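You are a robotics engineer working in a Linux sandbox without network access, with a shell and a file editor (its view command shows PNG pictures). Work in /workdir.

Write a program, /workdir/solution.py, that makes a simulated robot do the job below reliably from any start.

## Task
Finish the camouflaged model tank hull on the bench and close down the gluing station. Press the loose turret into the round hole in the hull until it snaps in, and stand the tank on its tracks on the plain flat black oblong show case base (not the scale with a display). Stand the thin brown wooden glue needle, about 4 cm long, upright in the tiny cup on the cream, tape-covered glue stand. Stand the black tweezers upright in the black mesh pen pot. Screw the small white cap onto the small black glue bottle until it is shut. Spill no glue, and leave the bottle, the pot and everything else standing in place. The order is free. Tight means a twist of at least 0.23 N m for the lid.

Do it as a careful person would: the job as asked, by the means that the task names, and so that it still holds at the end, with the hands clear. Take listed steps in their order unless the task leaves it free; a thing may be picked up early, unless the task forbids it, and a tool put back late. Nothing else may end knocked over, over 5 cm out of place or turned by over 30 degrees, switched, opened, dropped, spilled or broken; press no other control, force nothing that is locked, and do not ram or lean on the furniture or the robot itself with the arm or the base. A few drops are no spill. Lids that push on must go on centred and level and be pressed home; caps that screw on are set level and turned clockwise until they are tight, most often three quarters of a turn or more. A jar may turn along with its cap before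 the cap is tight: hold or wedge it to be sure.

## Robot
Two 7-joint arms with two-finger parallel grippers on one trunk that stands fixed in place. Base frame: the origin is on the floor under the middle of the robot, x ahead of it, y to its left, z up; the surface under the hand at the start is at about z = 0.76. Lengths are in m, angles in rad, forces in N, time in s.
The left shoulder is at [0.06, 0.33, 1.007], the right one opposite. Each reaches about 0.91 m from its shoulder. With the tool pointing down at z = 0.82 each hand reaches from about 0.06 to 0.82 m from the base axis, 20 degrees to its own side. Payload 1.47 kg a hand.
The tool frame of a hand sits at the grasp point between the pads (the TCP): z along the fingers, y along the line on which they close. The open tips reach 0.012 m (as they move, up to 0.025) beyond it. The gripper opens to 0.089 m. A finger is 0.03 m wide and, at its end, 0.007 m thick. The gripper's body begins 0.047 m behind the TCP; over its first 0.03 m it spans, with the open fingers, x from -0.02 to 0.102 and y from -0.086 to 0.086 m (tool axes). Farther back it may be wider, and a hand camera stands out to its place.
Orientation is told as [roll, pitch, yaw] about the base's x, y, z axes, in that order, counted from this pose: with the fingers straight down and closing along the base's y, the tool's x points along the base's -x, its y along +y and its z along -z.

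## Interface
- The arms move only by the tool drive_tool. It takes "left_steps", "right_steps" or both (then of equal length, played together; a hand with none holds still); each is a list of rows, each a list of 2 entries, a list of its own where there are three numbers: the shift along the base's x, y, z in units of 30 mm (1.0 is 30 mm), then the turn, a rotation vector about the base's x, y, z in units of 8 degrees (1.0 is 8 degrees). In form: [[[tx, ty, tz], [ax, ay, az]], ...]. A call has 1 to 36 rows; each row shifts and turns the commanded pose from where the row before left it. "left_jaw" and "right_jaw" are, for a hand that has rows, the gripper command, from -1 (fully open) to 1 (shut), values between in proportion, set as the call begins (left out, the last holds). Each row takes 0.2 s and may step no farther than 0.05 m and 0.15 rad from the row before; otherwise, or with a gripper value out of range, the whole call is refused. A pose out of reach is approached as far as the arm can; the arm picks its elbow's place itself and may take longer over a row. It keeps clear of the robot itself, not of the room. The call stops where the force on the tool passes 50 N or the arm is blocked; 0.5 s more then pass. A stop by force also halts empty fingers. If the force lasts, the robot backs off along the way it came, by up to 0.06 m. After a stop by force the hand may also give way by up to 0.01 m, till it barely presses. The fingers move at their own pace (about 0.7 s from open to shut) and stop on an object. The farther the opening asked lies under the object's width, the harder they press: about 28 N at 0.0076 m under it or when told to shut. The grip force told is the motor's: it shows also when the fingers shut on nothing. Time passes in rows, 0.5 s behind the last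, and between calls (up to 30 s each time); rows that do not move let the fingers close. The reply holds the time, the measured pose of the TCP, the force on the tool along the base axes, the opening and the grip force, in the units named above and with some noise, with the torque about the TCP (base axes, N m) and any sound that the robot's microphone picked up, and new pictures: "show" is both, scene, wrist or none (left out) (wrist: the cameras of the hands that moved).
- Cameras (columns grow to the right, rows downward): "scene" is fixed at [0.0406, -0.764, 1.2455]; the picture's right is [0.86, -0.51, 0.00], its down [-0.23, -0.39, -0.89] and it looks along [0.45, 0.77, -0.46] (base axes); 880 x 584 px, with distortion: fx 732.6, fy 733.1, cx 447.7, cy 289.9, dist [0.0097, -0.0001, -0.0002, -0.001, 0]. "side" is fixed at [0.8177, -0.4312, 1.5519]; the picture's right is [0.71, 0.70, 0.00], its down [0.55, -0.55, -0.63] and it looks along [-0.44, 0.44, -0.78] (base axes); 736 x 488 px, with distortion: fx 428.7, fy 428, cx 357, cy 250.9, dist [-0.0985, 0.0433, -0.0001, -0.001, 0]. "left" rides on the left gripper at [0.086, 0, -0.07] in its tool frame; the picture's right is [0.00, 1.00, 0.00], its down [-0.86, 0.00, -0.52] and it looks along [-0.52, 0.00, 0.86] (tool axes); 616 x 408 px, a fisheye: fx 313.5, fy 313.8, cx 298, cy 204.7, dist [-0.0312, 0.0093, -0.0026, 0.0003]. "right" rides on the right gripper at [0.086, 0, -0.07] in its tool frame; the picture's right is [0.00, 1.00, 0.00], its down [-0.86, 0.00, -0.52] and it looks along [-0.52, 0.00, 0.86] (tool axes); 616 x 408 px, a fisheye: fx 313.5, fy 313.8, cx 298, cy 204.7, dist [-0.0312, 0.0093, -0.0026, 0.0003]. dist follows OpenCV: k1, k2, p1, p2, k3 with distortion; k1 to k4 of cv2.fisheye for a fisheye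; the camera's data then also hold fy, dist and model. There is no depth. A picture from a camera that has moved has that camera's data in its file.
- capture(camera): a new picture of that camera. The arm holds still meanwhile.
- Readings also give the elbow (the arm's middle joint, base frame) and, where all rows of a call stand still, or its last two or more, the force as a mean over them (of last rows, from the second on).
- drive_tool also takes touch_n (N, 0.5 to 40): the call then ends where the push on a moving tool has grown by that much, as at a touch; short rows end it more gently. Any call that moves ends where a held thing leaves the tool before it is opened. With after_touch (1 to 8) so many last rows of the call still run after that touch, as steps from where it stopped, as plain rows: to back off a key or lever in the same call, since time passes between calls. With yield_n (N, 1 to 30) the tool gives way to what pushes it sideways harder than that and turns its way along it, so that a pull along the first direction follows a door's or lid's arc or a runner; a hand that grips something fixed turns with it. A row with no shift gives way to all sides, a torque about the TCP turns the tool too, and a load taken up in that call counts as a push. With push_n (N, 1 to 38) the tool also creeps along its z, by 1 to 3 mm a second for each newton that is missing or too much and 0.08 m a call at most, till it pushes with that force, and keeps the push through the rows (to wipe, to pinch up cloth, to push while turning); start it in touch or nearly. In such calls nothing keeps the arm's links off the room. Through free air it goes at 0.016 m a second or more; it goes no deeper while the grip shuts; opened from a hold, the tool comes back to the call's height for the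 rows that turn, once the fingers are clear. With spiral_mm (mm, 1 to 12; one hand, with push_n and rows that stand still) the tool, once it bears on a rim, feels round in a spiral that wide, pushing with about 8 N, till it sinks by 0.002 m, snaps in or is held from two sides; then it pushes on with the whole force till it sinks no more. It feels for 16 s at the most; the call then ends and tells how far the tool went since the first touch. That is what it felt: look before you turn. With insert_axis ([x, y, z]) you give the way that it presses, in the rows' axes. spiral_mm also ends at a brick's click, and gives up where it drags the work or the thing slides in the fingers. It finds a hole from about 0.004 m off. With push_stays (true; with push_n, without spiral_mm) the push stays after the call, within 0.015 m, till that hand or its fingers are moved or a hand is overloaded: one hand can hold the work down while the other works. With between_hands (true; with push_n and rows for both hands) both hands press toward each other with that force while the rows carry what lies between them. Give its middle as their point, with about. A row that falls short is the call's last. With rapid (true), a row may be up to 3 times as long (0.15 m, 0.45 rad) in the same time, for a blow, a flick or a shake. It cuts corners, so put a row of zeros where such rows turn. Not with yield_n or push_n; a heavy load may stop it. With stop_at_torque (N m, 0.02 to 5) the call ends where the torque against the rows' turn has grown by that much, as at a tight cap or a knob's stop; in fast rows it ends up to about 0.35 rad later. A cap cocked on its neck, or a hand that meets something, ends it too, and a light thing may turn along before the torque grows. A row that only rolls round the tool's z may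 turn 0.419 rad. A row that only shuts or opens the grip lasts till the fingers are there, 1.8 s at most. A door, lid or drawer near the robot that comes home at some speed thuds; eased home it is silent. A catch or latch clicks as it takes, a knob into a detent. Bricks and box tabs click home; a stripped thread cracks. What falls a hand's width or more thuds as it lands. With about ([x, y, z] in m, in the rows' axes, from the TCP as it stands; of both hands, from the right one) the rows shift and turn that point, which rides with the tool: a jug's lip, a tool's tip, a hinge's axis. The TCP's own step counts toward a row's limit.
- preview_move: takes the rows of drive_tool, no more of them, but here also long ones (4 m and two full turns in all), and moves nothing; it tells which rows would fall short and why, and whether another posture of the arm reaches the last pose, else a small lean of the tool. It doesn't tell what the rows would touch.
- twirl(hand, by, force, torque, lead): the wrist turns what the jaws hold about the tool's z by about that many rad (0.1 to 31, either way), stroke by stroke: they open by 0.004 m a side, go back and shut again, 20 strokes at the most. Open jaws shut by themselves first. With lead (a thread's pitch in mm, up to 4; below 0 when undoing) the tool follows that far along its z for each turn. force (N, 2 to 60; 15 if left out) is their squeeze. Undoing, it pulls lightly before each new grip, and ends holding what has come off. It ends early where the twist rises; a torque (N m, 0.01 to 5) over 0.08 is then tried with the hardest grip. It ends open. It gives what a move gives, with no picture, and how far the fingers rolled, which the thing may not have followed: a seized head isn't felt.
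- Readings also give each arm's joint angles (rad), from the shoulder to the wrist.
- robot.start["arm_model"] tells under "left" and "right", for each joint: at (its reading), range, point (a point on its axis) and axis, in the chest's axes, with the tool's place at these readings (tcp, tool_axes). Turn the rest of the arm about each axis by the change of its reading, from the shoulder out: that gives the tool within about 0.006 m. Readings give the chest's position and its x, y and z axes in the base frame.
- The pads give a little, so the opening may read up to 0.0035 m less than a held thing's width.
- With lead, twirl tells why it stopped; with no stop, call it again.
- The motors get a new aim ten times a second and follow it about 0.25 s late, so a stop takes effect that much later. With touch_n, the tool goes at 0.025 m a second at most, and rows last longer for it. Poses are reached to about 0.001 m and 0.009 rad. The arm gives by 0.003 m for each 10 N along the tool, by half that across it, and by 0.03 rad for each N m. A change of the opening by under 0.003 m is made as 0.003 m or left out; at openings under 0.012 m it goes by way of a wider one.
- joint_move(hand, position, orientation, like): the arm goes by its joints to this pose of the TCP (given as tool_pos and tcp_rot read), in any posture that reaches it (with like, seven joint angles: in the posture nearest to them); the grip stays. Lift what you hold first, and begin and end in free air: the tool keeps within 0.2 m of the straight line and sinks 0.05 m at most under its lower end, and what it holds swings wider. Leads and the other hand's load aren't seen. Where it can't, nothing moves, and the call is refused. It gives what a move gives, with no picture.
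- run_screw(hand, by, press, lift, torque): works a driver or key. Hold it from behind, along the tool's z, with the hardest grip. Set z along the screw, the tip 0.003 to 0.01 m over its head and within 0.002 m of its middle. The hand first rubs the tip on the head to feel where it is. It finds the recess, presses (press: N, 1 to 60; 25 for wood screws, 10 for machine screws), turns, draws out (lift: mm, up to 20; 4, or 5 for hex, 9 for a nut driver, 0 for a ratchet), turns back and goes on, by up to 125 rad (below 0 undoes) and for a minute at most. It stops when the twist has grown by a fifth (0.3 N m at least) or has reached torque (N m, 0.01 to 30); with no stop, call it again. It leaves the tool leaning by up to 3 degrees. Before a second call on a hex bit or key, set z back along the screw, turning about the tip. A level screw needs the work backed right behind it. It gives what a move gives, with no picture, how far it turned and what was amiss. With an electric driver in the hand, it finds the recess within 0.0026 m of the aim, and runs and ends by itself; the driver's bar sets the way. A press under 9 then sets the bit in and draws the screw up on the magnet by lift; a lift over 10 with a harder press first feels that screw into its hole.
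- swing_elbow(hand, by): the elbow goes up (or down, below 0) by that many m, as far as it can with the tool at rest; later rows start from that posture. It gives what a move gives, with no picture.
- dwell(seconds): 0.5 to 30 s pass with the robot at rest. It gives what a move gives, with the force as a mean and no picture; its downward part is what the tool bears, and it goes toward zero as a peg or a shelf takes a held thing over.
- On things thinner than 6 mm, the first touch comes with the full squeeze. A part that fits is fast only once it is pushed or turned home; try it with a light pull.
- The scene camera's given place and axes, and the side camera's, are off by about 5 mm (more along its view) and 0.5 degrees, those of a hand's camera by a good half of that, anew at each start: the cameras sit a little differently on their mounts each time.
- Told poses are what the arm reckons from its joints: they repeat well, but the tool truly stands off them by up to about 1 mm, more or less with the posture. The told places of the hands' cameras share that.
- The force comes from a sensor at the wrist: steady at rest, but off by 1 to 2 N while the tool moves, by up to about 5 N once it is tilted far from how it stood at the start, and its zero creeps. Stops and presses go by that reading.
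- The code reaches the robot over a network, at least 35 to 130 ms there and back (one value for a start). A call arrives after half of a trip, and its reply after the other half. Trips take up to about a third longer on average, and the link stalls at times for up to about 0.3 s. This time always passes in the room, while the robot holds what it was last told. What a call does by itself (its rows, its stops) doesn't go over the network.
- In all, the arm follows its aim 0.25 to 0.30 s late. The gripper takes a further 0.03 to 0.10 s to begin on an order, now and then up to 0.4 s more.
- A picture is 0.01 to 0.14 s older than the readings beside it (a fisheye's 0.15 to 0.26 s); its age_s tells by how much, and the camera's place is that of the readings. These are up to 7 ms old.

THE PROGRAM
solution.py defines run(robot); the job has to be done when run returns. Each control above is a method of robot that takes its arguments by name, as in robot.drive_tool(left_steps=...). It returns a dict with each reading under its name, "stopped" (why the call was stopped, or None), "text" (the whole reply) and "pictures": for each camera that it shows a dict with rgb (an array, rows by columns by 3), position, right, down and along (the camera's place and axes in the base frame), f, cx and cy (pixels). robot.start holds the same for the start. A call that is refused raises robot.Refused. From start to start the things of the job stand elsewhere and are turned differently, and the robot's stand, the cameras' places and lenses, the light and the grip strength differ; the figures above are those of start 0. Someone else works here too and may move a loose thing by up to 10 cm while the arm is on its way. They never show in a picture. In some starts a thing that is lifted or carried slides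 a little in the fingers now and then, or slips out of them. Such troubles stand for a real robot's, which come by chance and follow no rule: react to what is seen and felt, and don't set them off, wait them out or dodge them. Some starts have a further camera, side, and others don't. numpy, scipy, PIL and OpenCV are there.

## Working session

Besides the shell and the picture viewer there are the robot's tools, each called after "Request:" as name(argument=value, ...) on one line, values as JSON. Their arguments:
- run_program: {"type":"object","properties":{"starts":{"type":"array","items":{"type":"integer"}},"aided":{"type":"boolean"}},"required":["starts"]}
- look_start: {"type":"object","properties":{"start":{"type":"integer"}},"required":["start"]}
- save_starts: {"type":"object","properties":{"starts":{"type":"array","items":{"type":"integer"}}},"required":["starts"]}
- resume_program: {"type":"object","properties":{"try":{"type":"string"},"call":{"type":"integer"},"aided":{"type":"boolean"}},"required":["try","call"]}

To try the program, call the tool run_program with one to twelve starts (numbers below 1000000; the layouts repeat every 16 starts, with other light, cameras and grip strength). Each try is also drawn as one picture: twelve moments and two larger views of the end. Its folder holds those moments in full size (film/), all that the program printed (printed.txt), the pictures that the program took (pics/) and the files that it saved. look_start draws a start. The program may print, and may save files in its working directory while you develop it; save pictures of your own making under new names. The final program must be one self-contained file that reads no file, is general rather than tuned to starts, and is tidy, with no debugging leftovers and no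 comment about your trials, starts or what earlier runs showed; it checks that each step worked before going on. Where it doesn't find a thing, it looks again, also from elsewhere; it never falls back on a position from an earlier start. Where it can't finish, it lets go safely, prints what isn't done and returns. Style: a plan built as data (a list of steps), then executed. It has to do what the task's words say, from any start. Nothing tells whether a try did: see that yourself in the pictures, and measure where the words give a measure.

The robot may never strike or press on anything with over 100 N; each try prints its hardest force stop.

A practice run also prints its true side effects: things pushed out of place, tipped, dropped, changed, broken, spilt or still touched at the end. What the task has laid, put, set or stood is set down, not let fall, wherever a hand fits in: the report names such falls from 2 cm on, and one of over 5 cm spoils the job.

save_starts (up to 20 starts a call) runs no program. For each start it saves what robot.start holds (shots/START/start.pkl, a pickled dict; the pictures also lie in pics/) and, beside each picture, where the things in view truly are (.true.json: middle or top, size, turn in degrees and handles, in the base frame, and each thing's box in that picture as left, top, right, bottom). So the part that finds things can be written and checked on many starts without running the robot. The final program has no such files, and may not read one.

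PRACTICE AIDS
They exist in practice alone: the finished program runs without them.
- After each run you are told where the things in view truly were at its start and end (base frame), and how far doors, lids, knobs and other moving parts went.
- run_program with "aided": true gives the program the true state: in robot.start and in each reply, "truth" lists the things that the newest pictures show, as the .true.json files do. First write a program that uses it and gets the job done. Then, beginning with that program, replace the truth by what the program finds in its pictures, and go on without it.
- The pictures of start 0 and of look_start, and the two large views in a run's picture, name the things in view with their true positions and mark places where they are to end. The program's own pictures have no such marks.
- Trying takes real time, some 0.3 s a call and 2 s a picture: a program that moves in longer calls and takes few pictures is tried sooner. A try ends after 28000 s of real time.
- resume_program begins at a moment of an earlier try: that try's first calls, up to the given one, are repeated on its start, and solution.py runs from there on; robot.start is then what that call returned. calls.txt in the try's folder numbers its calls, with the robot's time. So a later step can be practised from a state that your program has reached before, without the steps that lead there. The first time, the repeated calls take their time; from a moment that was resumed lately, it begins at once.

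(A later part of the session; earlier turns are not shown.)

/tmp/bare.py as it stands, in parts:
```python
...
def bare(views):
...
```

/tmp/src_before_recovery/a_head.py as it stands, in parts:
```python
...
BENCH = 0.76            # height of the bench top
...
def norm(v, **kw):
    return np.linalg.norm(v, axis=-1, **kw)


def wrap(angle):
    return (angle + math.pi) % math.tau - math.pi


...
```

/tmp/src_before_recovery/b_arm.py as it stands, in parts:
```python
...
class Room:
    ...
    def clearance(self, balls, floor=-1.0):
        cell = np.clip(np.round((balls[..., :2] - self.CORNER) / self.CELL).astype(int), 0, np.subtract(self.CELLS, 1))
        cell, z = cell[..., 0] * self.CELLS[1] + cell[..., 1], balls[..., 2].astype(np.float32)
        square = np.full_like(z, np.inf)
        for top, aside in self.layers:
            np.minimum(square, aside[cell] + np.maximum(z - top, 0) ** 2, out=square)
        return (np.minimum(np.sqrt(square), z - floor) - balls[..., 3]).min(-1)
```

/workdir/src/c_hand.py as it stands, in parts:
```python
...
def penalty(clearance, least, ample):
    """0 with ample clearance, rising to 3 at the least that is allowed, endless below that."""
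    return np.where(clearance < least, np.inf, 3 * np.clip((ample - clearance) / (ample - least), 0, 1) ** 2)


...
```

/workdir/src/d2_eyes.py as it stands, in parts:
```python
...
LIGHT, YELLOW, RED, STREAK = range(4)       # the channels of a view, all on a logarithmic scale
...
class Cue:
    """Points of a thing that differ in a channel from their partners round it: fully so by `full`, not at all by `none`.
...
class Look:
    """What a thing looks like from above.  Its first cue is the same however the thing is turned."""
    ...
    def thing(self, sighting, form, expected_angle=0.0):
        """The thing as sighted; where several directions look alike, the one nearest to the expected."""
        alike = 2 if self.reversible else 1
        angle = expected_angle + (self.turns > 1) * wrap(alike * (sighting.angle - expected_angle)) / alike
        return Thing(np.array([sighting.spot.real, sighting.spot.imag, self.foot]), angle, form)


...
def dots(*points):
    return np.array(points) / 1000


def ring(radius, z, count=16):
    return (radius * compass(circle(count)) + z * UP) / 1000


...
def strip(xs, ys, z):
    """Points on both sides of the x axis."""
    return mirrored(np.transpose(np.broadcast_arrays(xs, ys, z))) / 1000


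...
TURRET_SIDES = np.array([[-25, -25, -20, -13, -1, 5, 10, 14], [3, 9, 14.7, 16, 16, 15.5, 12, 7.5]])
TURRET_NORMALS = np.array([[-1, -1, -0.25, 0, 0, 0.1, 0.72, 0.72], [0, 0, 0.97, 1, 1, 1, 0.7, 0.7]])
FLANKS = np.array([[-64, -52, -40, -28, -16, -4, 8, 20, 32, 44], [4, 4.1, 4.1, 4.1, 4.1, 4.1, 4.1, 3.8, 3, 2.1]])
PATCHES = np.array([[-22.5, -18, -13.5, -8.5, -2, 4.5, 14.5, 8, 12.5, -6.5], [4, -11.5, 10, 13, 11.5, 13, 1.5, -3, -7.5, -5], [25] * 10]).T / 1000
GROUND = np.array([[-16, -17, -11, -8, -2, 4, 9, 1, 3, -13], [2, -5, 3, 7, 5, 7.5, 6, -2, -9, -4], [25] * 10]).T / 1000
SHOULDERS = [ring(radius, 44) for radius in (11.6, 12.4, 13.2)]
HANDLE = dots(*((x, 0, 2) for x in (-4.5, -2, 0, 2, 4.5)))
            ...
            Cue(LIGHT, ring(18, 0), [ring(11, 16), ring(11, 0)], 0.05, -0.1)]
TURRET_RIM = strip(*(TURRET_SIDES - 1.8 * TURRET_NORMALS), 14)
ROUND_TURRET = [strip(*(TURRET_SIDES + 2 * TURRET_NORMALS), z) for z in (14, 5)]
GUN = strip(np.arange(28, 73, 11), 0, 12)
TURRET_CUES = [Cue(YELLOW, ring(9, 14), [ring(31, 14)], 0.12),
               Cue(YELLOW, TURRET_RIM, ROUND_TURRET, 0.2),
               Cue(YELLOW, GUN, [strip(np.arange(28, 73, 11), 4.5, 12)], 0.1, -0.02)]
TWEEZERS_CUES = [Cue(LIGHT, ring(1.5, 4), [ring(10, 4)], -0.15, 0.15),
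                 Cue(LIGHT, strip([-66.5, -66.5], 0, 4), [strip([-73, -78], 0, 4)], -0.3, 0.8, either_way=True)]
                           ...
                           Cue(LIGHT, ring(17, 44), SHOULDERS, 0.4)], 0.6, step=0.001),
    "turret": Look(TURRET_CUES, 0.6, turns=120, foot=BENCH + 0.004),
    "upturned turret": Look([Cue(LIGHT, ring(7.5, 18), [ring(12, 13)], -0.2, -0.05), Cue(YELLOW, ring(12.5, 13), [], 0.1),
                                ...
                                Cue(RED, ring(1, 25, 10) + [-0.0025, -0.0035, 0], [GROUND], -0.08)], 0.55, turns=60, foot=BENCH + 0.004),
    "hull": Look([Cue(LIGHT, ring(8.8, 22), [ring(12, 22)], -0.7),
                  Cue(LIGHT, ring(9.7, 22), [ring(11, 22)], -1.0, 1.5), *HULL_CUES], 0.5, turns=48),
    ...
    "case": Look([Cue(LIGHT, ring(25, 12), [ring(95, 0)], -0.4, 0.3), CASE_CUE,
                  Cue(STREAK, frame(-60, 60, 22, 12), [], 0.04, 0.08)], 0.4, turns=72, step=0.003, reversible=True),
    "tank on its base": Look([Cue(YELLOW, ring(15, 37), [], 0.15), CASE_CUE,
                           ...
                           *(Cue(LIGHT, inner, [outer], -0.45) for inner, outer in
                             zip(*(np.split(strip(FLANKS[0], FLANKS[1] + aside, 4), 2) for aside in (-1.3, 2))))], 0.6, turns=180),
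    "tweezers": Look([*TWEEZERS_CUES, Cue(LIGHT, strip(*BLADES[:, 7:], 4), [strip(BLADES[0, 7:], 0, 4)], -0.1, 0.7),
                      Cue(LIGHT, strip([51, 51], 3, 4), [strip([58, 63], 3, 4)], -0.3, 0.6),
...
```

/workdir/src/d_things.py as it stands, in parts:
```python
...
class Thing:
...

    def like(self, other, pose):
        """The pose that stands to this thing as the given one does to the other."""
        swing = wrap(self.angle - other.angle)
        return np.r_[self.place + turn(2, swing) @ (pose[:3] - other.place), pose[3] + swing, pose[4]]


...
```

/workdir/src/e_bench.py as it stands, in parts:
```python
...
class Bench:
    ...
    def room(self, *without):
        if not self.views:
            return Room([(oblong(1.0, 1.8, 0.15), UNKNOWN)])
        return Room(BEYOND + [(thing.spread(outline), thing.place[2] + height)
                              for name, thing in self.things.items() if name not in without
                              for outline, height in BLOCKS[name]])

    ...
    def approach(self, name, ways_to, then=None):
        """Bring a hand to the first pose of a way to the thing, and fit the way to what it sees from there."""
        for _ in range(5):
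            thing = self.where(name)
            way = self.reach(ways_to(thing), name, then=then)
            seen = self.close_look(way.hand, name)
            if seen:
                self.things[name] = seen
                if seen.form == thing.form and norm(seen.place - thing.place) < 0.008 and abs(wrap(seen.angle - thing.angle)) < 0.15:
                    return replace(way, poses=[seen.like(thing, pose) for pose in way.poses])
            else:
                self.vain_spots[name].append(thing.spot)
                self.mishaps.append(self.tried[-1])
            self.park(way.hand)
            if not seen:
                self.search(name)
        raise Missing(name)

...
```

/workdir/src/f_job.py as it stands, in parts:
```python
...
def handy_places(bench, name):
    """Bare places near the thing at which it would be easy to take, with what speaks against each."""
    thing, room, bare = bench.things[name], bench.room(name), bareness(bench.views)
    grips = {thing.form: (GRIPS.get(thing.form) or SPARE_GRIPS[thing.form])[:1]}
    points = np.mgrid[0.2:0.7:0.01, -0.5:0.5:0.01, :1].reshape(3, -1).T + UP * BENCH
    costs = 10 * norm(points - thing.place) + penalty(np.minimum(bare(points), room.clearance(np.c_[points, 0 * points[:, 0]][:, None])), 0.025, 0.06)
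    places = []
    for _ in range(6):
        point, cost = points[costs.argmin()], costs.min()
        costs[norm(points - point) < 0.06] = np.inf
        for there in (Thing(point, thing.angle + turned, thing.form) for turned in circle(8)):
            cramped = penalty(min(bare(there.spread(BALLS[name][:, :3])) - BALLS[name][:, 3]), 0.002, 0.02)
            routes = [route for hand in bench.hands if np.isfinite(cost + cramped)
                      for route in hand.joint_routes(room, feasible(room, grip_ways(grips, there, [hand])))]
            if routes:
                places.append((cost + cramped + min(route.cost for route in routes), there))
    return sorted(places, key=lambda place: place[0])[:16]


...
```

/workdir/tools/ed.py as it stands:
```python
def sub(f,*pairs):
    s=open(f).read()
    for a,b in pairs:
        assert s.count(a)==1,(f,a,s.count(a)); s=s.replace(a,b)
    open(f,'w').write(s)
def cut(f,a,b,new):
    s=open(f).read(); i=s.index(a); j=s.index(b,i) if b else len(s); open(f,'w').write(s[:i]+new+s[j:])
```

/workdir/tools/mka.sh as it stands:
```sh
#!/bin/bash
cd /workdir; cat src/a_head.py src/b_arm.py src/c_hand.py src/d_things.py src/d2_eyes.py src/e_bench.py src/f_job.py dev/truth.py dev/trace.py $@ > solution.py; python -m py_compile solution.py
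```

```bash
cd /workdir; export OMP_NUM_THREADS=1; python - <<'E'
import sys; sys.path.insert(0,'tools')
from ed import *
f='src/d2_eyes.py'
cut(f,'TURRET_RIM = strip','TWEEZERS_CUES','''TURRET_RIM = strip(*(TURRET_SIDES - 1.8 * TURRET_NORMALS), 14)
ROUND_TURRET = [strip(*(TURRET_SIDES + 2 * TURRET_NORMALS), z) for z in (14, 5)]
GUN, BESIDE_GUN = (strip(np.arange(28, 73, 11), aside, 12) for aside in (0, 4.5))
''')
cut(f,'    "turret": Look(TURRET_CUES','    "hull": Look','''    "turret": Look([Cue(YELLOW, ring(9, 14), [ring(31, 14)], 0.12), Cue(YELLOW, TURRET_RIM, ROUND_TURRET, 0.2),
                    Cue(YELLOW, GUN, [BESIDE_GUN], 0.1, -0.02)], 0.6, turns=120, foot=BENCH + 0.004),
    "upturned turret": Look([Cue(LIGHT, ring(7.5, 18), [ring(12, 13)], -0.2, -0.05), Cue(YELLOW, ring(12.5, 13), [], 0.1),
                             Cue(LIGHT, ring(7, 18), [ring(3, 18)], 0.05, 0.15, either_way=True),
                             Cue(LIGHT, ring(7, 18), [ring(13, 13)], -0.7, -1.1),
                             Cue(LIGHT, TURRET_RIM, ROUND_TURRET, -0.2, either_way=True),
                             Cue(LIGHT, GUN, [BESIDE_GUN], -0.15, 0.05, either_way=True)], 0.42, turns=120),
    "turret on the hull": Look([Cue(YELLOW, ring(12, 25), [ring(62, 10)], 0.2), Cue(YELLOW, GROUND, [], 0.18, 0.05),
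                                *(Cue(LIGHT, PATCHES[half::2], [GROUND[half::2]], 0.22) for half in (0, 1)),
                                Cue(YELLOW, PATCHES, [GROUND], -0.05, 0.03),
                                Cue(RED, GREEN_PATCH, [GROUND], -0.08)], 0.42, turns=60, foot=BENCH + 0.004),
''')
cut(f,'PATCHES = np.array','SHOULDERS','''PATCHES = np.array([[-22.5, -18, -13.5, -8.5, -2, 4.5, 14.5, 8, 12.5, -6.5],        # the light ones of the turret's camouflage
                    [4, -11.5, 10, 13, 11.5, 13, 1.5, -3, -7.5, -5], [25] * 10]).T / 1000
GROUND = np.array([[-16, -17, -11, -8, -2, 4, 9, 1, 3, -13], [2, -5, 3, 7, 5, 7.5, 6, -2, -9, -4], [25] * 10]).T / 1000
GREEN_PATCH = ring(1, 25, 10) + dots((-2.5, -3.5, 0))
''')
sub(f,("for aside in (-1.3, 2))))], 0.6, turns=180)","for aside in (-1.3, 2))))],\n                          0.65, turns=180)"))
E
cat tools/evc.py; ls runs | sed 's/_start.*//' | sort | uniq -c | tail -20
```

```text
"""evc.py [names]: close-up sightings against the truth"""
from pv import *
from multiprocessing import Pool
from dataclasses import replace
def fix(n,t):
    if t is None: return t
    if n=='needle': return m.Thing(t.point(-0.01125),t.angle)
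    if n=='curing box': return m.Thing(t.spread(np.array([0.055,-0.065,0])),t.angle)
    if n=='cup': return m.Thing(t.place+[0.0021,-0.0003,0],0)
    return t
names=sys.argv[1].split(',') if len(sys.argv)>1 else ['cap','bottle','capped bottle','turret','hull','tank','tank on its base','case','tweezers','pot','filled pot','needle','cup','filled cup']
CONFUSE={'bottle':'capped bottle','capped bottle':'bottle','hull':'tank','tank':'hull','filled pot':'pot','filled cup':'cup','tank on its base':'case'}
def close(r,n):
    if n=='tank on its base': return [(i,r.true(i,'case')) for i in r.closeups('tank') if r.true(i,'tank').place[2]>0.765]
    if n=='tank': return [(i,r.true(i,n)) for i in r.closeups('tank') if r.true(i,n).place[2]<0.765]
    if 'bottle' in n: return [(i,r.true(i,'bottle')) for i in r.closeups('bottle') if (n!='bottle')==bool(r.true(i,'cap') and r.true(i,'cap').place[2]>0.8)]
    return [(i,fix(n,r.true(i,n))) for i in r.closeups(n)]
def one(path):
    r=Run(path); out={n:[] for n in names}; neg={n:[] for n in names}
    for n in names:
        for wrong,nn in ((0,n),(1,CONFUSE.get(n))):
            for i,t in close(r,nn) if nn else []:
                L=m.LOOKS[n]; c=complex(*t.place[:2]); S=L.sightings(r.view(i),c+0.002,0.025,3)
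                if wrong: neg[n].append(S[0].score if S else 0); continue
                if not S: out[n].append((0,np.nan,np.nan,np.nan,np.nan,np.nan,0,path[5:].replace('_start','s')+':%d'%i)); continue
                s=S[0]; d=s.spot-c; own=d*np.exp(-1j*t.angle); p=r.pics[i]; hd=np.array(p['down']); cam=d/-complex(*hd[:2])
                da=m.wrap(s.angle-t.angle) if not L.reversible else m.wrap(2*(s.angle-t.angle))/2
                alt=[x.score for x in S[1:] if abs(x.spot-s.spot)>0.012 or np.cos(x.angle-s.angle)<0.5 and not L.reversible]
                out[n].append((s.score,own.real*1e3,own.imag*1e3,np.degrees(da)*(L.turns>1 and 'filled' not in n),cam.real*1e3,cam.imag*1e3,max(alt,default=0),path[5:].replace('_start','s')+':%d'%i))
    return out,neg
if __name__=='__main__':
    res=Pool(2).map(one,runs(os.environ.get('RUNS','runs/03[015]_start*')))
    for n in names:
        rows=[x for o,_ in res for x in o[n]]; a=np.array([x[:7] for x in rows],float); neg=[x for _,g in res for x in g[n]]
        e=np.hypot(a[:,1],a[:,2]); k=a[:,0].argmin(); j=np.nanargmax(e)
        print('%-13s n%2d min %.2f (%s) med %.2f alt-gap %.2f (%s) neg %.2f | own %s sd %s | hand %s sd %s | max %.1f (%s) %.0f deg'%(n,len(a),a[k,0],rows[k][7],np.median(a[:,0]),(a[:,0]-a[:,6]).min(),rows[(a[:,0]-a[:,6]).argmin()][7],max(neg,default=0),np.round(np.nanmean(a[:,1:4],0),1),np.round(np.nanstd(a[:,1:4],0),1),np.round(np.nanmean(a[:,4:6],0),1),np.round(np.nanstd(a[:,4:6],0),1),e[j],rows[j][7],np.nanmax(abs(a[:,3]))))
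      1 028
      1 029
      1 030
      4 031
      1 032
      1 033
      1 034
     12 035
      1 036
      8 037
      1 038
      1 039
      1 040
      4 041
      4 042
      1 043
      4 044
      2 045
      1 046
      1 047
```

```bash
cd /workdir; export OMP_NUM_THREADS=1; export RUNS='runs/03[0157]_start*'; time python tools/evc.py; time python tools/evs.py cap,tweezers,turret
```

```text
cap           n33 min 0.96 (037s18:12) med 1.00 alt-gap 0.96 (037s18:12) neg 0.00 | own [-0.1  0.1  0. ] sd [0.7 0.7 0. ] | hand [0.4 0. ] sd [0.6 0.7] | max 1.9 (037s18:12) 0 deg
bottle        n25 min 0.88 (035s5:8) med 0.98 alt-gap 0.88 (035s5:8) neg 0.00 | own [0.2 0.  0. ] sd [0.6 0.9 0. ] | hand [ 0.1 -0.1] sd [0.8 0.8] | max 2.3 (037s18:11) 0 deg
capped bottle n44 min 0.36 (037s22:171) med 1.00 alt-gap 0.36 (037s22:171) neg 0.00 | own [ 0.1 -0.1  0. ] sd [0.8 1.  0. ] | hand [0.5 0.2] sd [0.9 0.8] | max 4.4 (037s22:171) 0 deg
turret        n37 min 0.91 (031s5:13) med 0.94 alt-gap 0.68 (031s3:15) neg 0.00 | own [ 0.4  1.1 -0.3] sd [0.6 0.9 0.2] | hand [-0.2 -1.1] sd [0.7 0.9] | max 3.3 (035s9:15) 1 deg
hull          n30 min 0.78 (035s5:16) med 0.97 alt-gap 0.20 (035s5:16) neg 0.00 | own [0.7 0.2 0.2] sd [0.5 0.6 0.5] | hand [ 0.7 -0.1] sd [0.6 0.6] | max 1.9 (035s5:14) 1 deg
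tank          n42 min 0.61 (035s5:20) med 0.93 alt-gap 0.09 (035s4:17) neg 0.37 | own [ 0.2 -0.1 -0.2] sd [0.9 0.5 0.5] | hand [0.3 0. ] sd [0.9 0.6] | max 2.2 (037s20:27) 1 deg
tank on its base n23 min 0.80 (035s14:20) med 1.00 alt-gap 0.12 (035s5:21) neg 0.00 | own [ 0.  -0.3 -0.1] sd [1.1 0.8 0.4] | hand [0.7 0.3] sd [0.9 0.7] | max 2.4 (035s15:18) 1 deg
case          n32 min 0.58 (035s14:18) med 1.00 alt-gap 0.03 (037s23:91) neg 0.00 | own [-0.1  0.1  0.3] sd [1.  1.  0.6] | hand [ 0.6 -0.1] sd [1.1 0.7] | max 3.3 (037s21:30) 2 deg
tweezers      n35 min 0.51 (035s12:20) med 0.91 alt-gap 0.24 (035s12:20) neg 0.00 | own [0.9 1.7 0.1] sd [1.3 0.8 0.4] | hand [0.6 1. ] sd [1.5 1.6] | max 4.8 (035s8:20) 1 deg
pot           n27 min 0.95 (031s2:21) med 1.00 alt-gap 0.71 (037s23:79) neg 0.00 | own [ 0.3 -0.1  0. ] sd [0.5 0.8 0. ] | hand [0.4 0.1] sd [0.6 0.7] | max 1.9 (037s25:17) 0 deg
filled pot    n23 min 0.97 (031s2:23) med 1.00 alt-gap 0.65 (035s12:21) neg 0.69 | own [0.2 0.1 0. ] sd [0.7 0.5 0. ] | hand [0.3 0.1] sd [0.6 0.6] | max 1.8 (037s25:19) 0 deg
needle        n28 min 0.84 (031s3:12) med 1.00 alt-gap 0.13 (031s3:12) neg 0.00 | own [0.1 0.2 0.2] sd [0.6 0.6 0.5] | hand [0.1 0.2] sd [0.6 0.6] | max 1.9 (037s25:22) 1 deg
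cup           n30 min 0.93 (035s10:11) med 0.99 alt-gap 0.53 (035s14:11) neg 0.00 | own [-0.5  0.3  0. ] sd [0.6 0.5 0. ] | hand [-0.1  0. ] sd [0.7 0.7] | max 2.0 (031s6:12) 0 deg
filled cup    n22 min 1.00 (030s1:21) med 1.00 alt-gap 0.33 (037s24:36) neg 0.68 | own [-0.6  0.2  0. ] sd [6.8 5.2 0. ] | hand [-1.   0.6] sd [6.2 5.8] | max 12.9 (035s12:13) 0 deg
cap         true min 0.62 med 0.76 | false max 0.57 med 0.47 | err max 4.5 | cpu 0.8 | worst 035s8 0.68/0.57@(0.661,-0.508) 037s25 0.73/0.56@(0.254,0.462) 037s18 0.62/0.44@(0.481,0.082)
tweezers    true min 0.00 med 0.84 | false max 0.78 med 0.41 | err max 5.1 | cpu 3.3 | worst 031s3 0.00/0.42@(0.224,-0.132)near 037s23 0.78/0.76@(0.226,-0.113)near 035s12 0.46/0.44@(0.218,-0.140)near
turret      true min 0.80 med 0.86 | false max 0.45 med 0.35 | err max 5.9 | cpu 2.7 | worst 035s5 0.84/0.39@(0.141,-0.544) 037s19 0.87/0.42@(0.193,0.459) 031s3 0.85/0.40@(0.195,0.474)
real	0m56.274s
user	1m36.213s
sys	0m10.965s

real	1m48.376s
user	3m13.891s
sys	0m15.364s
```

```bash
cd /workdir; export OMP_NUM_THREADS=1; python - <<'E'
import sys; sys.path.insert(0,'tools')
from ed import *
sub('src/d2_eyes.py',("                             0.4, turns=72, step=0.003, reversible=True),","                             0.6, turns=72, step=0.003, reversible=True),"))
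sub('src/f_job.py',('''    costs = 10 * norm(points - thing.place) + penalty(np.minimum(bare(points), room.clearance(np.c_[points, 0 * points[:, 0]][:, None])), 0.025, 0.06)
''','''    free = np.minimum(bare(points), room.clearance(np.pad(points, ((0, 0), (0, 1)))[:, None]))
    costs = 10 * norm(points - thing.place) + penalty(free, 0.025, 0.06)
'''))
sub('src/e_bench.py',('''                if seen.form == thing.form and norm(seen.place - thing.place) < 0.008 and abs(wrap(seen.angle - thing.angle)) < 0.15:
''','''                if seen.close_to(thing):
'''))
sub('src/d_things.py',('''    def like(self, other, pose):''','''    def close_to(self, other):
        return self.form == other.form and norm(self.place - other.place) < 0.008 and abs(wrap(self.angle - other.angle)) < 0.15

    def like(self, other, pose):'''))
E
awk 'length>130{print FILENAME": "FNR": "length}' src/*.py; tools/mka.sh; cat dev/truth.py | head -40; cat tools/fakeall.sh
```

```text
src/d2_eyes.py: 43: 139
src/d2_eyes.py: 100: 132
src/d2_eyes.py: 243: 131
src/d2_eyes.py: 321: 137
src/d2_eyes.py: 354: 135
src/f_job.py: 321: 138
src/f_job.py: 391: 131

# ---- development: eyes that use the truth
import pickle, time
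def true_thing(T,name):
    def g(n): return T.get(n)
    def xy(t,z): return level(t.get('centre',t.get('top')),z)
    if name=='cap' and g('lid'):
        t=g('lid'); return Thing(xy(t,t['foot_top_z'][0])) if t['tilt']<10 else None
    if name in('bottle','capped bottle') and g('lens glue bottle'): return Thing(xy(g('lens glue bottle'),BENCH))
    if name=='turret' and g('model turret'):
        t=g('model turret'); a=(t['yaw']-90)*DEG; return Thing(xy(t,t['foot_top_z'][0])-0.026*compass(a),a) if t['tilt']<12 else None
    if name in('hull','tank') and g('model tank hull'):
        t=g('model tank hull'); a=(t['yaw']-90)*DEG; return Thing(xy(t,t['foot_top_z'][0])+0.0035*compass(a),a) if t['tilt']<12 else None
    if name in('case','tank on its base'):
        t=g('show case') or g('case^')
        if t: return Thing(xy(t,BENCH),(t['yaw']+90)*DEG)
    if name=='tweezers' and g('black tweezers'):
        t=g('black tweezers'); return Thing(xy(t,t['foot_top_z'][0]),t['yaw']*DEG) if BENCH-0.005<t['centre'][2]<0.79 else None
    if name=='needle' and g('glue needle'):
        t=g('glue needle'); return Thing(xy(t,t['foot_top_z'][0]),(t['yaw']+90)*DEG) if BENCH-0.005<t['centre'][2]<0.79 else None
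    if name in('pot','filled pot'):
        t=g('pen pot') or g('pen pot^')
        if t and (name=='pot' or g('black tweezers') and norm(xy(g('black tweezers'),0)-xy(t,0))<0.04): return Thing(xy(t,BENCH))
    if name in('cup','filled cup') and g('glue cup^'):
        t=g('glue cup^')
        if name=='cup' or g('glue needle') and norm(xy(g('glue needle'),0)-xy(t,0))<0.008 and g('glue needle')['centre'][2]>0.79: return Thing(xy(t,t['top'][2]))
    if name=='stand':
        t=g('taped glue stand')
        if t: return Thing(xy(t,BENCH),t['yaw']*DEG)
        if g('glue cup^'): return Thing(xy(g('glue cup^'),BENCH)+[-0.004,0.002,0],-97*DEG)
    if name=='curing box':
        if g('curing box'): return Thing(xy(g('curing box'),BENCH),math.pi)
        if g('curing box power switch'): return Thing(xy(g('curing box power switch'),BENCH)+[0.055,-0.065,0],math.pi)
def true_ref(T,n):
    t=true_thing(T,n)
    if t is None: return t
    if n=='needle': return Thing(t.point(-0.01125),t.angle)
    if n=='curing box': return Thing(t.spread(np.array([0.055,-0.065,0])),t.angle)
    if n in('cup','filled cup'): return Thing(t.place+[0.0021,-0.0003,0],0)
    return t
#!/bin/bash
cd /workdir; export OMP_NUM_THREADS=1; python tools/fake2.py 0 1 2 3 4 5 6 7 > /tmp/fa.txt 2>&1 &
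python tools/fake2.py 8 9 10 11 12 13 14 15 > /tmp/fb.txt 2>&1; wait; grep -h "START\|setback\|not done\|Error" /tmp/fa.txt /tmp/fb.txt
```

Request:
run_program(starts=[31,32,33,34,35,36], aided=true)

```text
start 31: the program ran to its end; ended at 502 s after 313 calls; force stops 0; side effects: none; picture: runs/048_start31/film.png
truly, at the start (base frame, m): model tank hull middle [0.426, 0.087, 0.771], turned -79.0 degrees; case top [0.28, 0.229, 0.772], turned 91.0 degrees; glue needle middle [0.273, 0.125, 0.762], turned -90.0 degrees; glue cup top [0.331, -0.041, 0.779], turned -90.0 degrees; black tweezers middle [0.278, -0.301, 0.764], turned -85.0 degrees; pen pot top [0.552, -0.252, 0.764], turned 14.0 degrees; lens glue bottle middle [0.396, -0.309, 0.796], turned -72.0 degrees; curing box power switch middle [0.495, -0.365, 0.866], turned to 8.0 degrees (shut 8.0, open -8.0); curing box start button middle [0.495, -0.49, 0.867], slid to -0.0 (shut 0.0, open 0.004); pen pot middle [0.552, -0.252, 0.809], turned 14.0 degrees; curing box middle [0.55, -0.43, 0.812], turned -90.0 degrees; lid middle [0.48, -0.22, 0.768], turned -90.0 degrees; curing box drawer middle [0.499, -0.43, 0.782], slid to 0.0 (shut 0.0, open 0.15); used foil sheet middle [0.36, -0.212, 0.76], its own corners [[0.309, -0.193, 0.76], [0.323, -0.251, 0.76], [0.41, -0.231, 0.76], [0.397, -0.172, 0.76]], 100% lying open; model stowage box middle [0.405, 0.03, 0.761], turned 20.0 degrees; foil snippet middle [0.416, 0.008, 0.76], its own corners [[0.408, 0.017, 0.76], [0.406, 0.001, 0.76], [0.424, -0.001, 0.76], [0.426, 0.015, 0.76]], 100% lying open
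truly, at the end (base frame, m): model tank hull middle [0.284, 0.229, 0.783], turned -88.0 degrees; case top [0.28, 0.229, 0.772], turned 91.0 degrees; glue needle middle [0.329, -0.04, 0.795], turned -91.0 degrees; glue cup top [0.331, -0.041, 0.779], turned -90.0 degrees; black tweezers middle [0.574, -0.237, 0.832], turned -149.0 degrees; pen pot top [0.554, -0.252, 0.764], turned 15.0 degrees; lens glue bottle middle [0.398, -0.308, 0.796], turned -82.0 degrees; curing box start button middle [0.495, -0.49, 0.867], slid to -0.0 (shut 0.0, open 0.004); curing box power switch middle [0.495, -0.365, 0.866], turned to 8.0 degrees (shut 8.0, open -8.0); lid middle [0.398, -0.308, 0.829], turned 57.0 degrees; nearly empty bag of model parts middle [0.325, 0.354, 0.765]; curing box middle [0.55, -0.43, 0.812], turned -90.0 degrees; model turret middle [0.254, 0.228, 0.796], turned -89.0 degrees; curing box drawer middle [0.499, -0.43, 0.782], slid to 0.0 (shut 0.0, open 0.15); curing box cord middle [0.367, -0.624, 0.775]; dusting brush middle [0.462, 0.345, 0.765], turned -86.0 degrees
truly, parts that move: curing box power switch turns from 8 (shut) to -8 (open) degrees: 8 at the start, 8 to 8 on the way, 8 at the end; curing box start button slides from 0 (shut) to 4 (open) mm: -0 at the start, -0 to -0 on the way, -0 at the end; curing box drawer slides from 0 (shut) to 150 (open) mm: 0 at the start, 0 to 0 on the way, 0 at the end; zero button slides from 0 (shut) to 4 (open) mm: -0 at the start, -0 to -0 on the way, -0 at the end; count button slides from 0 (shut) to 5 (open) mm: -0 at the start, -0 to -0 on the way, -0 at the end; black tweezers leaf turns from 0 (shut) to 2 (open) degrees: -0 at the start, -0 to -0 on the way, -0 at the end; fume fan switch turns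 from 8 (shut) to -8 (open) degrees: 8 at the start, 8 to 8 on the way, 8 at the end; fan rotor turns from 0 (shut) to 360 (open) degrees: 0 at the start, 0 to 0 on the way, 0 at the end
setback, set the cap on the bottle: no arm can get there, so the cap has been laid out afresh

start 32: the program ran to its end; ended at 1094 s after 734 calls; force stops 0; side effects: none; picture: runs/048_start32/film.png
truly, at the start (base frame, m): model tank hull middle [0.368, 0.074, 0.771], turned -106.0 degrees; case top [0.316, 0.19, 0.772], turned -86.0 degrees; glue needle middle [0.273, 0.125, 0.762], turned -90.0 degrees; glue cup top [0.331, -0.041, 0.779], turned -90.0 degrees; black tweezers middle [0.264, -0.289, 0.764], turned -65.0 degrees; pen pot top [0.62, -0.237, 0.764], turned 113.0 degrees; lens glue bottle middle [0.664, -0.089, 0.796], turned 116.0 degrees; curing box power switch middle [0.495, -0.365, 0.866], turned to 8.0 degrees (shut 8.0, open -8.0); lid middle [0.48, -0.22, 0.768], turned -90.0 degrees; used foil sheet middle [0.36, -0.212, 0.76], its own corners [[0.309, -0.193, 0.76], [0.323, -0.251, 0.76], [0.41, -0.231, 0.76], [0.397, -0.172, 0.76]], 100% lying open; holographic foil sheet middle [0.345, -0.141, 0.76], its own corners [[0.282, -0.115, 0.76], [0.299, -0.192, 0.765], [0.408, -0.168, 0.76], [0.391, -0.09, 0.76]], 100% lying open; model road wheel middle [0.384, -0.08, 0.766], turned 83.0 degrees; small parts tin middle [0.38, -0.066, 0.769], turned -90.0 degrees; model road wheel middle [0.396, -0.058, 0.766], turned 87.0 degrees; clear backing film middle [0.288, -0.196, 0.76], its own corners [[0.271, -0.174, 0.76], [0.284, -0.223, 0.76], [0.305, -0.217, 0.76], [0.292, -0.169, 0.76]], 100% lying open; pen pot middle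 [0.62, -0.237, 0.809], turned 113.0 degrees
truly, at the end (base frame, m): model tank hull middle [0.32, 0.19, 0.783], turned -87.0 degrees; case top [0.316, 0.19, 0.772], turned -86.0 degrees; glue needle middle [0.329, -0.04, 0.794], turned -57.0 degrees; glue cup top [0.331, -0.041, 0.779], turned -90.0 degrees; black tweezers middle [0.637, -0.222, 0.828], turned -114.0 degrees; pen pot top [0.62, -0.238, 0.764], turned 112.0 degrees; lens glue bottle middle [0.668, -0.087, 0.796], turned 105.0 degrees; curing box start button middle [0.495, -0.49, 0.867], slid to -0.0 (shut 0.0, open 0.004); curing box power switch middle [0.495, -0.365, 0.866], turned to 8.0 degrees (shut 8.0, open -8.0); nearly empty bag of model parts middle [0.325, 0.354, 0.765]; curing box middle [0.55, -0.43, 0.812], turned -90.0 degrees; curing box drawer middle [0.499, -0.43, 0.782], slid to 0.0 (shut 0.0, open 0.15); curing box cord middle [0.367, -0.624, 0.775]; dusting brush middle [0.462, 0.345, 0.765], turned -86.0 degrees; model turret middle [0.29, 0.187, 0.796], turned -83.0 degrees; inspection card middle [0.49, 0.52, 0.76], turned -97.0 degrees
truly, parts that move: curing box power switch turns from 8 (shut) to -8 (open) degrees: 8 at the start, 8 to 8 on the way, 8 at the end; curing box start button slides from 0 (shut) to 4 (open) mm: -0 at the start, -0 to -0 on the way, -0 at the end; zero button slides from 0 (shut) to 4 (open) mm: -0 at the start, -0 to -0 on the way, -0 at the end; count button slides from 0 (shut) to 5 (open) mm: -0 at the start, -0 to -0 on the way, -0 at the end; black tweezers leaf turns from 0 (shut) to 2 (open) degrees: -0 at the start, -0 to -0 on the way, -0 at the end; curing box drawer slides from 0 (shut) to 150 (open) mm: 0 at the start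, 0 to 0 on the way, 0 at the end; fume fan switch turns from 8 (shut) to -8 (open) degrees: 8 at the start, 8 to 8 on the way, 8 at the end; fan rotor turns from 0 (shut) to 360 (open) degrees: 0 at the start, 0 to 0 on the way, 0 at the end
setback, set the cap on the bottle: the cap would not go in
setback, stand the tweezers in the pen pot: the tweezers slipped out of the fingers
setback, stand the tweezers in the pen pot: no filled pot is to be seen
setback, stand the tweezers in the pen pot: the tweezers slipped out of the fingers
setback, set the turret into the hull: the turret would not go in
setback, set the turret into the hull: the turret would not go in
setback, set the turret into the hull: the turret would not go in

start 33: the program ran to its end; ended at 498 s after 308 calls; force stops 0; side effects: none; picture: runs/048_start33/film.png
truly, at the start (base frame, m): model tank hull middle [0.353, 0.042, 0.771], turned -99.0 degrees; case top [0.33, 0.17, 0.772], turned -90.0 degrees; glue needle middle [0.273, 0.075, 0.762], turned -90.0 degrees; glue cup top [0.331, -0.091, 0.779], turned -90.0 degrees; black tweezers middle [0.227, -0.172, 0.764], turned 82.0 degrees; pen pot top [0.638, -0.321, 0.764], turned 98.0 degrees; lens glue bottle middle [0.622, -0.211, 0.796], turned 130.0 degrees; model stowage box middle [0.405, -0.02, 0.761], turned 20.0 degrees; show case middle [0.33, 0.17, 0.766], turned -90.0 degrees; foil snippet middle [0.416, -0.042, 0.76], its own corners [[0.408, -0.033, 0.76], [0.406, -0.049, 0.76], [0.424, -0.051, 0.76], [0.426, -0.035, 0.76]], 100% lying open; foil offcut middle [0.458, -0.049, 0.76], its own corners [[0.43, -0.009, 0.76], [0.439, -0.093, 0.76], [0.483, -0.089, 0.76], [0.485, -0.003, 0.76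]], 100% lying open; grey turret tray middle [0.585, 0.165, 0.768], turned -90.0 degrees; foil snippet middle [0.415, -0.062, 0.76], its own corners [[0.405, -0.058, 0.76], [0.407, -0.07, 0.76], [0.425, -0.066, 0.76], [0.423, -0.054, 0.76]], 100% lying open; curing box power switch middle [0.495, -0.415, 0.866], turned to 8.0 degrees (shut 8.0, open -8.0); dusting brush middle [0.462, 0.295, 0.765], turned -86.0 degrees; model turret middle [0.585, 0.217, 0.773], turned -89.0 degrees
truly, at the end (base frame, m): model tank hull middle [0.334, 0.171, 0.783], turned -89.0 degrees; case top [0.33, 0.17, 0.772], turned -90.0 degrees; glue needle middle [0.329, -0.091, 0.795], turned -111.0 degrees; glue cup top [0.331, -0.091, 0.779], turned -90.0 degrees; black tweezers middle [0.617, -0.307, 0.833], turned -31.0 degrees; pen pot top [0.638, -0.321, 0.764], turned 99.0 degrees; lens glue bottle middle [0.626, -0.21, 0.796], turned 121.0 degrees; curing box power switch middle [0.495, -0.415, 0.866], turned to 8.0 degrees (shut 8.0, open -8.0); curing box start button middle [0.495, -0.54, 0.867], slid to -0.0 (shut 0.0, open 0.004); nearly empty bag of model parts middle [0.325, 0.304, 0.765]; curing box middle [0.55, -0.48, 0.812], turned -90.0 degrees; curing box drawer middle [0.499, -0.48, 0.782], slid to 0.0 (shut 0.0, open 0.15); model road wheel middle [0.23, -0.266, 0.762], turned 22.0 degrees; model road wheel middle [0.216, -0.268, 0.762], turned 50.0 degrees; used foil sheet middle [0.36, -0.262, 0.76], its own corners [[0.309, -0.243, 0.76], [0.323, -0.301, 0.76], [0.41, -0.281, 0.76], [0.397, -0.222, 0.76]], 100% lying open; clear backing film middle [0.288, -0.246, 0.76], its own corners [[0.271, -0.224, 0.76], [0.284, -0.273, 0.76], [0.305, -0.267, 0.76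], [0.292, -0.219, 0.76]], 100% lying open
truly, parts that move: curing box power switch turns from 8 (shut) to -8 (open) degrees: 8 at the start, 8 to 8 on the way, 8 at the end; curing box start button slides from 0 (shut) to 4 (open) mm: -0 at the start, -0 to -0 on the way, -0 at the end; zero button slides from 0 (shut) to 4 (open) mm: -0 at the start, -0 to -0 on the way, -0 at the end; count button slides from 0 (shut) to 5 (open) mm: -0 at the start, -0 to -0 on the way, -0 at the end; curing box drawer slides from 0 (shut) to 150 (open) mm: 0 at the start, 0 to 0 on the way, 0 at the end; black tweezers leaf turns from 0 (shut) to 2 (open) degrees: -0 at the start, -0 to 1.7 on the way, -0 at the end; fume fan switch turns from 8 (shut) to -8 (open) degrees: 8 at the start, 8 to 8 on the way, 8 at the end

start 34: the program ran to its end; ended at 820 s after 512 calls; force stops 0; side effects: none; picture: runs/048_start34/film.png
truly, at the start (base frame, m): model tank hull middle [0.396, 0.051, 0.771], turned -95.0 degrees; case top [0.304, 0.191, 0.772], turned 77.0 degrees; glue needle middle [0.323, 0.125, 0.762], turned -90.0 degrees; glue cup top [0.381, -0.041, 0.779], turned -90.0 degrees; black tweezers middle [0.342, -0.275, 0.764], turned -17.0 degrees; pen pot top [0.607, -0.259, 0.764], turned 80.0 degrees; lens glue bottle middle [0.489, 0.08, 0.796], turned 86.0 degrees; show case middle [0.304, 0.191, 0.766], turned 77.0 degrees; holographic foil sheet middle [0.395, -0.141, 0.76], its own corners [[0.332, -0.114, 0.76], [0.349, -0.192, 0.765], [0.458, -0.168, 0.76], [0.441, -0.09, 0.76]], 100% lying open; model road wheel middle [0.434, -0.08, 0.766], turned 83.0 degrees; clear backing film middle [0.338, -0.196, 0.76], its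 own corners [[0.321, -0.174, 0.76], [0.334, -0.223, 0.76], [0.355, -0.217, 0.76], [0.342, -0.169, 0.76]], 100% lying open; small parts tin middle [0.43, -0.066, 0.769], turned -90.0 degrees; taped glue stand middle [0.377, -0.039, 0.779], turned -97.0 degrees; used foil sheet middle [0.41, -0.212, 0.76], its own corners [[0.359, -0.193, 0.76], [0.373, -0.251, 0.76], [0.46, -0.231, 0.76], [0.447, -0.172, 0.76]], 100% lying open; model road wheel middle [0.446, -0.058, 0.766], turned 87.0 degrees; rolled tape scrap middle [0.412, -0.034, 0.762], turned 7.0 degrees
truly, at the end (base frame, m): model tank hull middle [0.406, 0.047, 0.771], turned -92.0 degrees; case top [0.304, 0.191, 0.772], turned 77.0 degrees; glue needle middle [0.379, -0.043, 0.795], turned -73.0 degrees; glue cup top [0.381, -0.041, 0.779], turned -90.0 degrees; black tweezers middle [0.622, -0.28, 0.832], turned 125.0 degrees; pen pot top [0.607, -0.259, 0.764], turned 80.0 degrees; lens glue bottle middle [0.492, 0.083, 0.796], turned 78.0 degrees; curing box start button middle [0.545, -0.49, 0.867], slid to -0.0 (shut 0.0, open 0.004); curing box power switch middle [0.545, -0.365, 0.866], turned to 8.0 degrees (shut 8.0, open -8.0); nearly empty bag of model parts middle [0.375, 0.354, 0.765]; curing box cord middle [0.417, -0.623, 0.775]; curing box middle [0.6, -0.43, 0.812], turned -90.0 degrees; curing box drawer middle [0.549, -0.43, 0.782], slid to 0.0 (shut 0.0, open 0.15); model road wheel middle [0.266, -0.218, 0.762], turned 50.0 degrees; model road wheel middle [0.28, -0.216, 0.762], turned 22.0 degrees; dusting brush middle [0.512, 0.345, 0.765], turned -86.0 degrees
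truly, parts that move: curing box start button slides from 0 (shut) to 4 (open) mm: -0 at the start, -0 to -0 on the way, -0 at the end; curing box power switch turns from 8 (shut) to -8 (open) degrees: 8 at the start, 8 to 8 on the way, 8 at the end; zero button slides from 0 (shut) to 4 (open) mm: -0 at the start, -0 to -0 on the way, -0 at the end; count button slides from 0 (shut) to 5 (open) mm: -0 at the start, -0 to -0 on the way, -0 at the end; black tweezers leaf turns from 0 (shut) to 2 (open) degrees: -0 at the start, -0 to 1.9 on the way, -0 at the end; curing box drawer slides from 0 (shut) to 150 (open) mm: 0 at the start, 0 to 0 on the way, 0 at the end; fume fan switch turns from 8 (shut) to -8 (open) degrees: 8 at the start, 8 to 8 on the way, 8 at the end; fan rotor turns from 0 (shut) to 360 (open) degrees: 0 at the start, 0 to 0 on the way, 0 at the end
setback, stand the needle in the glue cup: the fingers shut to 0.0000 m, which is not the needle, so the needle has been laid out afresh
setback, set the turret into the hull: the turret would not go in
setback, press the turret home: no arm can get there
setback, press the turret home: no arm can get there
setback, press the turret home: no arm can get there
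setback, press the turret home: no arm can get there
setback, press the turret home: no arm can get there
setback, press the turret home: no arm can get there
setback, press the turret home: no arm can get there
setback, press the turret home: no arm can get there
setback, press the turret home: no arm can get there
not done: press the turret home
not done: stand the tank on the show case base

start 35: the program ran to its end; ended at 474 s after 287 calls; force stops 0; side effects: none; picture: runs/048_start35/film.png
truly, at the start (base frame, m): model tank hull middle [0.365, 0.127, 0.771], turned 93.0 degrees; case top [0.33, 0.22, 0.772], turned -90.0 degrees; glue needle middle [0.273, 0.125, 0.762], turned -90.0 degrees; glue cup top [0.331, -0.041, 0.779], turned -90.0 degrees; black tweezers middle [0.227, -0.122, 0.764], turned 82.0 degrees; pen pot top [0.651, -0.196, 0.764], turned -66.0 degrees; lens glue bottle middle [0.438, -0.199, 0.796], turned -17.0 degrees; curing box power switch middle [0.495, -0.365, 0.866], turned to 8.0 degrees (shut 8.0, open -8.0); show case middle [0.33, 0.22, 0.766], turned -90.0 degrees; dusting brush middle [0.462, 0.345, 0.765], turned -86.0 degrees; lid middle [0.48, -0.22, 0.768], turned -90.0 degrees; used foil sheet middle [0.36, -0.212, 0.76], its own corners [[0.309, -0.193, 0.76], [0.323, -0.251, 0.76], [0.41, -0.231, 0.76], [0.397, -0.172, 0.76]], 100% lying open; nearly empty bag of model parts middle [0.325, 0.354, 0.765]; holographic foil sheet middle [0.345, -0.141, 0.76], its own corners [[0.282, -0.115, 0.76], [0.299, -0.192, 0.765], [0.408, -0.168, 0.76], [0.391, -0.09, 0.76]], 100% lying open; model road wheel middle [0.384, -0.08, 0.766], turned 83.0 degrees; grey turret tray middle [0.585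, 0.215, 0.768], turned -90.0 degrees
truly, at the end (base frame, m): model tank hull middle [0.325, 0.22, 0.783], turned 90.0 degrees; case top [0.33, 0.22, 0.772], turned -90.0 degrees; glue needle middle [0.329, -0.04, 0.795], turned -83.0 degrees; glue cup top [0.331, -0.041, 0.779], turned -90.0 degrees; black tweezers middle [0.675, -0.21, 0.833], turned 151.0 degrees; pen pot top [0.652, -0.196, 0.764], turned -65.0 degrees; lens glue bottle middle [0.439, -0.197, 0.796], turned -20.0 degrees; curing box start button middle [0.495, -0.49, 0.867], slid to -0.0 (shut 0.0, open 0.004); curing box power switch middle [0.495, -0.365, 0.866], turned to 8.0 degrees (shut 8.0, open -8.0); nearly empty bag of model parts middle [0.325, 0.354, 0.765]; curing box middle [0.55, -0.43, 0.812], turned -90.0 degrees; model turret middle [0.355, 0.22, 0.796], turned 90.0 degrees; curing box drawer middle [0.499, -0.43, 0.782], slid to 0.0 (shut 0.0, open 0.15); curing box cord middle [0.367, -0.624, 0.775]; lid middle [0.439, -0.197, 0.829], turned 4.0 degrees; dusting brush middle [0.462, 0.345, 0.765], turned -86.0 degrees
truly, parts that move: curing box power switch turns from 8 (shut) to -8 (open) degrees: 8 at the start, 8 to 8 on the way, 8 at the end; curing box start button slides from 0 (shut) to 4 (open) mm: -0 at the start, -0 to -0 on the way, -0 at the end; zero button slides from 0 (shut) to 4 (open) mm: -0 at the start, -0 to -0 on the way, -0 at the end; count button slides from 0 (shut) to 5 (open) mm: -0 at the start, -0 to -0 on the way, -0 at the end; curing box drawer slides from 0 (shut) to 150 (open) mm: 0 at the start, 0 to 0 on the way, 0 at the end; fume fan switch turns from 8 (shut) to -8 (open) degrees: 8 at the start, 8 to 8 on the way, 8 at the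 end; fan rotor turns from 0 (shut) to 360 (open) degrees: 0 at the start, 0 to 0 on the way, 0 at the end; black tweezers leaf turns from 0 (shut) to 2 (open) degrees: -0 at the start, -0 to 1.4 on the way, -0 at the end

start 36: the program ran to its end; ended at 611 s after 377 calls; force stops 0; side effects: chip tipped; chip on the floor; chip was pushed out of place; picture: runs/048_start36/film.png
truly, at the start (base frame, m): model tank hull middle [0.409, 0.103, 0.771], turned 19.0 degrees; case top [0.38, 0.22, 0.772], turned -90.0 degrees; glue needle middle [0.323, 0.125, 0.762], turned -90.0 degrees; glue cup top [0.381, -0.041, 0.779], turned -90.0 degrees; black tweezers middle [0.317, -0.26, 0.764], turned 174.0 degrees; pen pot top [0.637, -0.195, 0.764], turned -162.0 degrees; lens glue bottle middle [0.544, -0.172, 0.796], turned -138.0 degrees; curing box power switch middle [0.545, -0.365, 0.866], turned to 8.0 degrees (shut 8.0, open -8.0); used foil sheet middle [0.41, -0.212, 0.76], its own corners [[0.359, -0.193, 0.76], [0.373, -0.251, 0.76], [0.46, -0.231, 0.76], [0.447, -0.172, 0.76]], 100% lying open; lid middle [0.53, -0.22, 0.768], turned -90.0 degrees; black tweezers leaf middle [0.325, -0.265, 0.764], turned to -0.0 degrees (shut 0.0, open 2.0); clear backing film middle [0.338, -0.196, 0.76], its own corners [[0.321, -0.174, 0.76], [0.334, -0.223, 0.76], [0.355, -0.217, 0.76], [0.342, -0.169, 0.76]], 100% lying open; show case middle [0.38, 0.22, 0.766], turned -90.0 degrees; holographic foil sheet middle [0.395, -0.141, 0.76], its own corners [[0.332, -0.115, 0.76], [0.349, -0.192, 0.765], [0.458, -0.168, 0.76], [0.441, -0.09, 0.76]], 100% lying open; curing box start button middle [0.545, -0.49, 0.867], slid to -0.0 (shut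 0.0, open 0.004); curing box middle [0.6, -0.43, 0.812], turned -90.0 degrees
truly, at the end (base frame, m): model tank hull middle [0.382, 0.22, 0.783], turned -90.0 degrees; case top [0.381, 0.22, 0.772], turned -90.0 degrees; glue needle middle [0.379, -0.04, 0.795], turned 13.0 degrees; glue cup top [0.381, -0.041, 0.779], turned -90.0 degrees; black tweezers middle [0.663, -0.194, 0.832], turned -178.0 degrees; pen pot top [0.637, -0.195, 0.764], turned -162.0 degrees; lens glue bottle middle [0.548, -0.171, 0.796], turned -143.0 degrees; curing box start button middle [0.545, -0.49, 0.867], slid to -0.0 (shut 0.0, open 0.004); curing box power switch middle [0.545, -0.365, 0.866], turned to 8.0 degrees (shut 8.0, open -8.0); nearly empty bag of model parts middle [0.375, 0.354, 0.765]; model turret middle [0.352, 0.221, 0.796], turned -91.0 degrees; curing box cord middle [0.417, -0.624, 0.775]; curing box middle [0.6, -0.43, 0.812], turned -90.0 degrees; curing box drawer middle [0.549, -0.43, 0.782], slid to 0.0 (shut 0.0, open 0.15); model road wheel middle [0.266, -0.218, 0.762], turned 50.0 degrees; model road wheel middle [0.28, -0.216, 0.762], turned 22.0 degrees
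truly, parts that move: curing box power switch turns from 8 (shut) to -8 (open) degrees: 8 at the start, 8 to 8 on the way, 8 at the end; black tweezers leaf turns from 0 (shut) to 2 (open) degrees: -0 at the start, -0 to -0 on the way, -0 at the end; curing box start button slides from 0 (shut) to 4 (open) mm: -0 at the start, -0 to -0 on the way, -0 at the end; zero button slides from 0 (shut) to 4 (open) mm: -0 at the start, -0 to -0 on the way, -0 at the end; count button slides from 0 (shut) to 5 (open) mm: -0 at the start, -0 to -0 on the way, -0 at the end; bench scale tare button slides from 0 (shut) to 2 (open) mm: -0 at the start, -0 to -0 on the way, -0 at the end; curing box drawer slides from 0 (shut) to 150 (open) mm: 0 at the start, 0 to 0 on the way, 0 at the end; fume fan switch turns from 8 (shut) to -8 (open) degrees: 8 at the start, 8 to 8 on the way, 8 at the end
setback, stand the needle in the glue cup: the fingers shut to 0.0000 m, which is not the needle, so the needle has been laid out afresh
```

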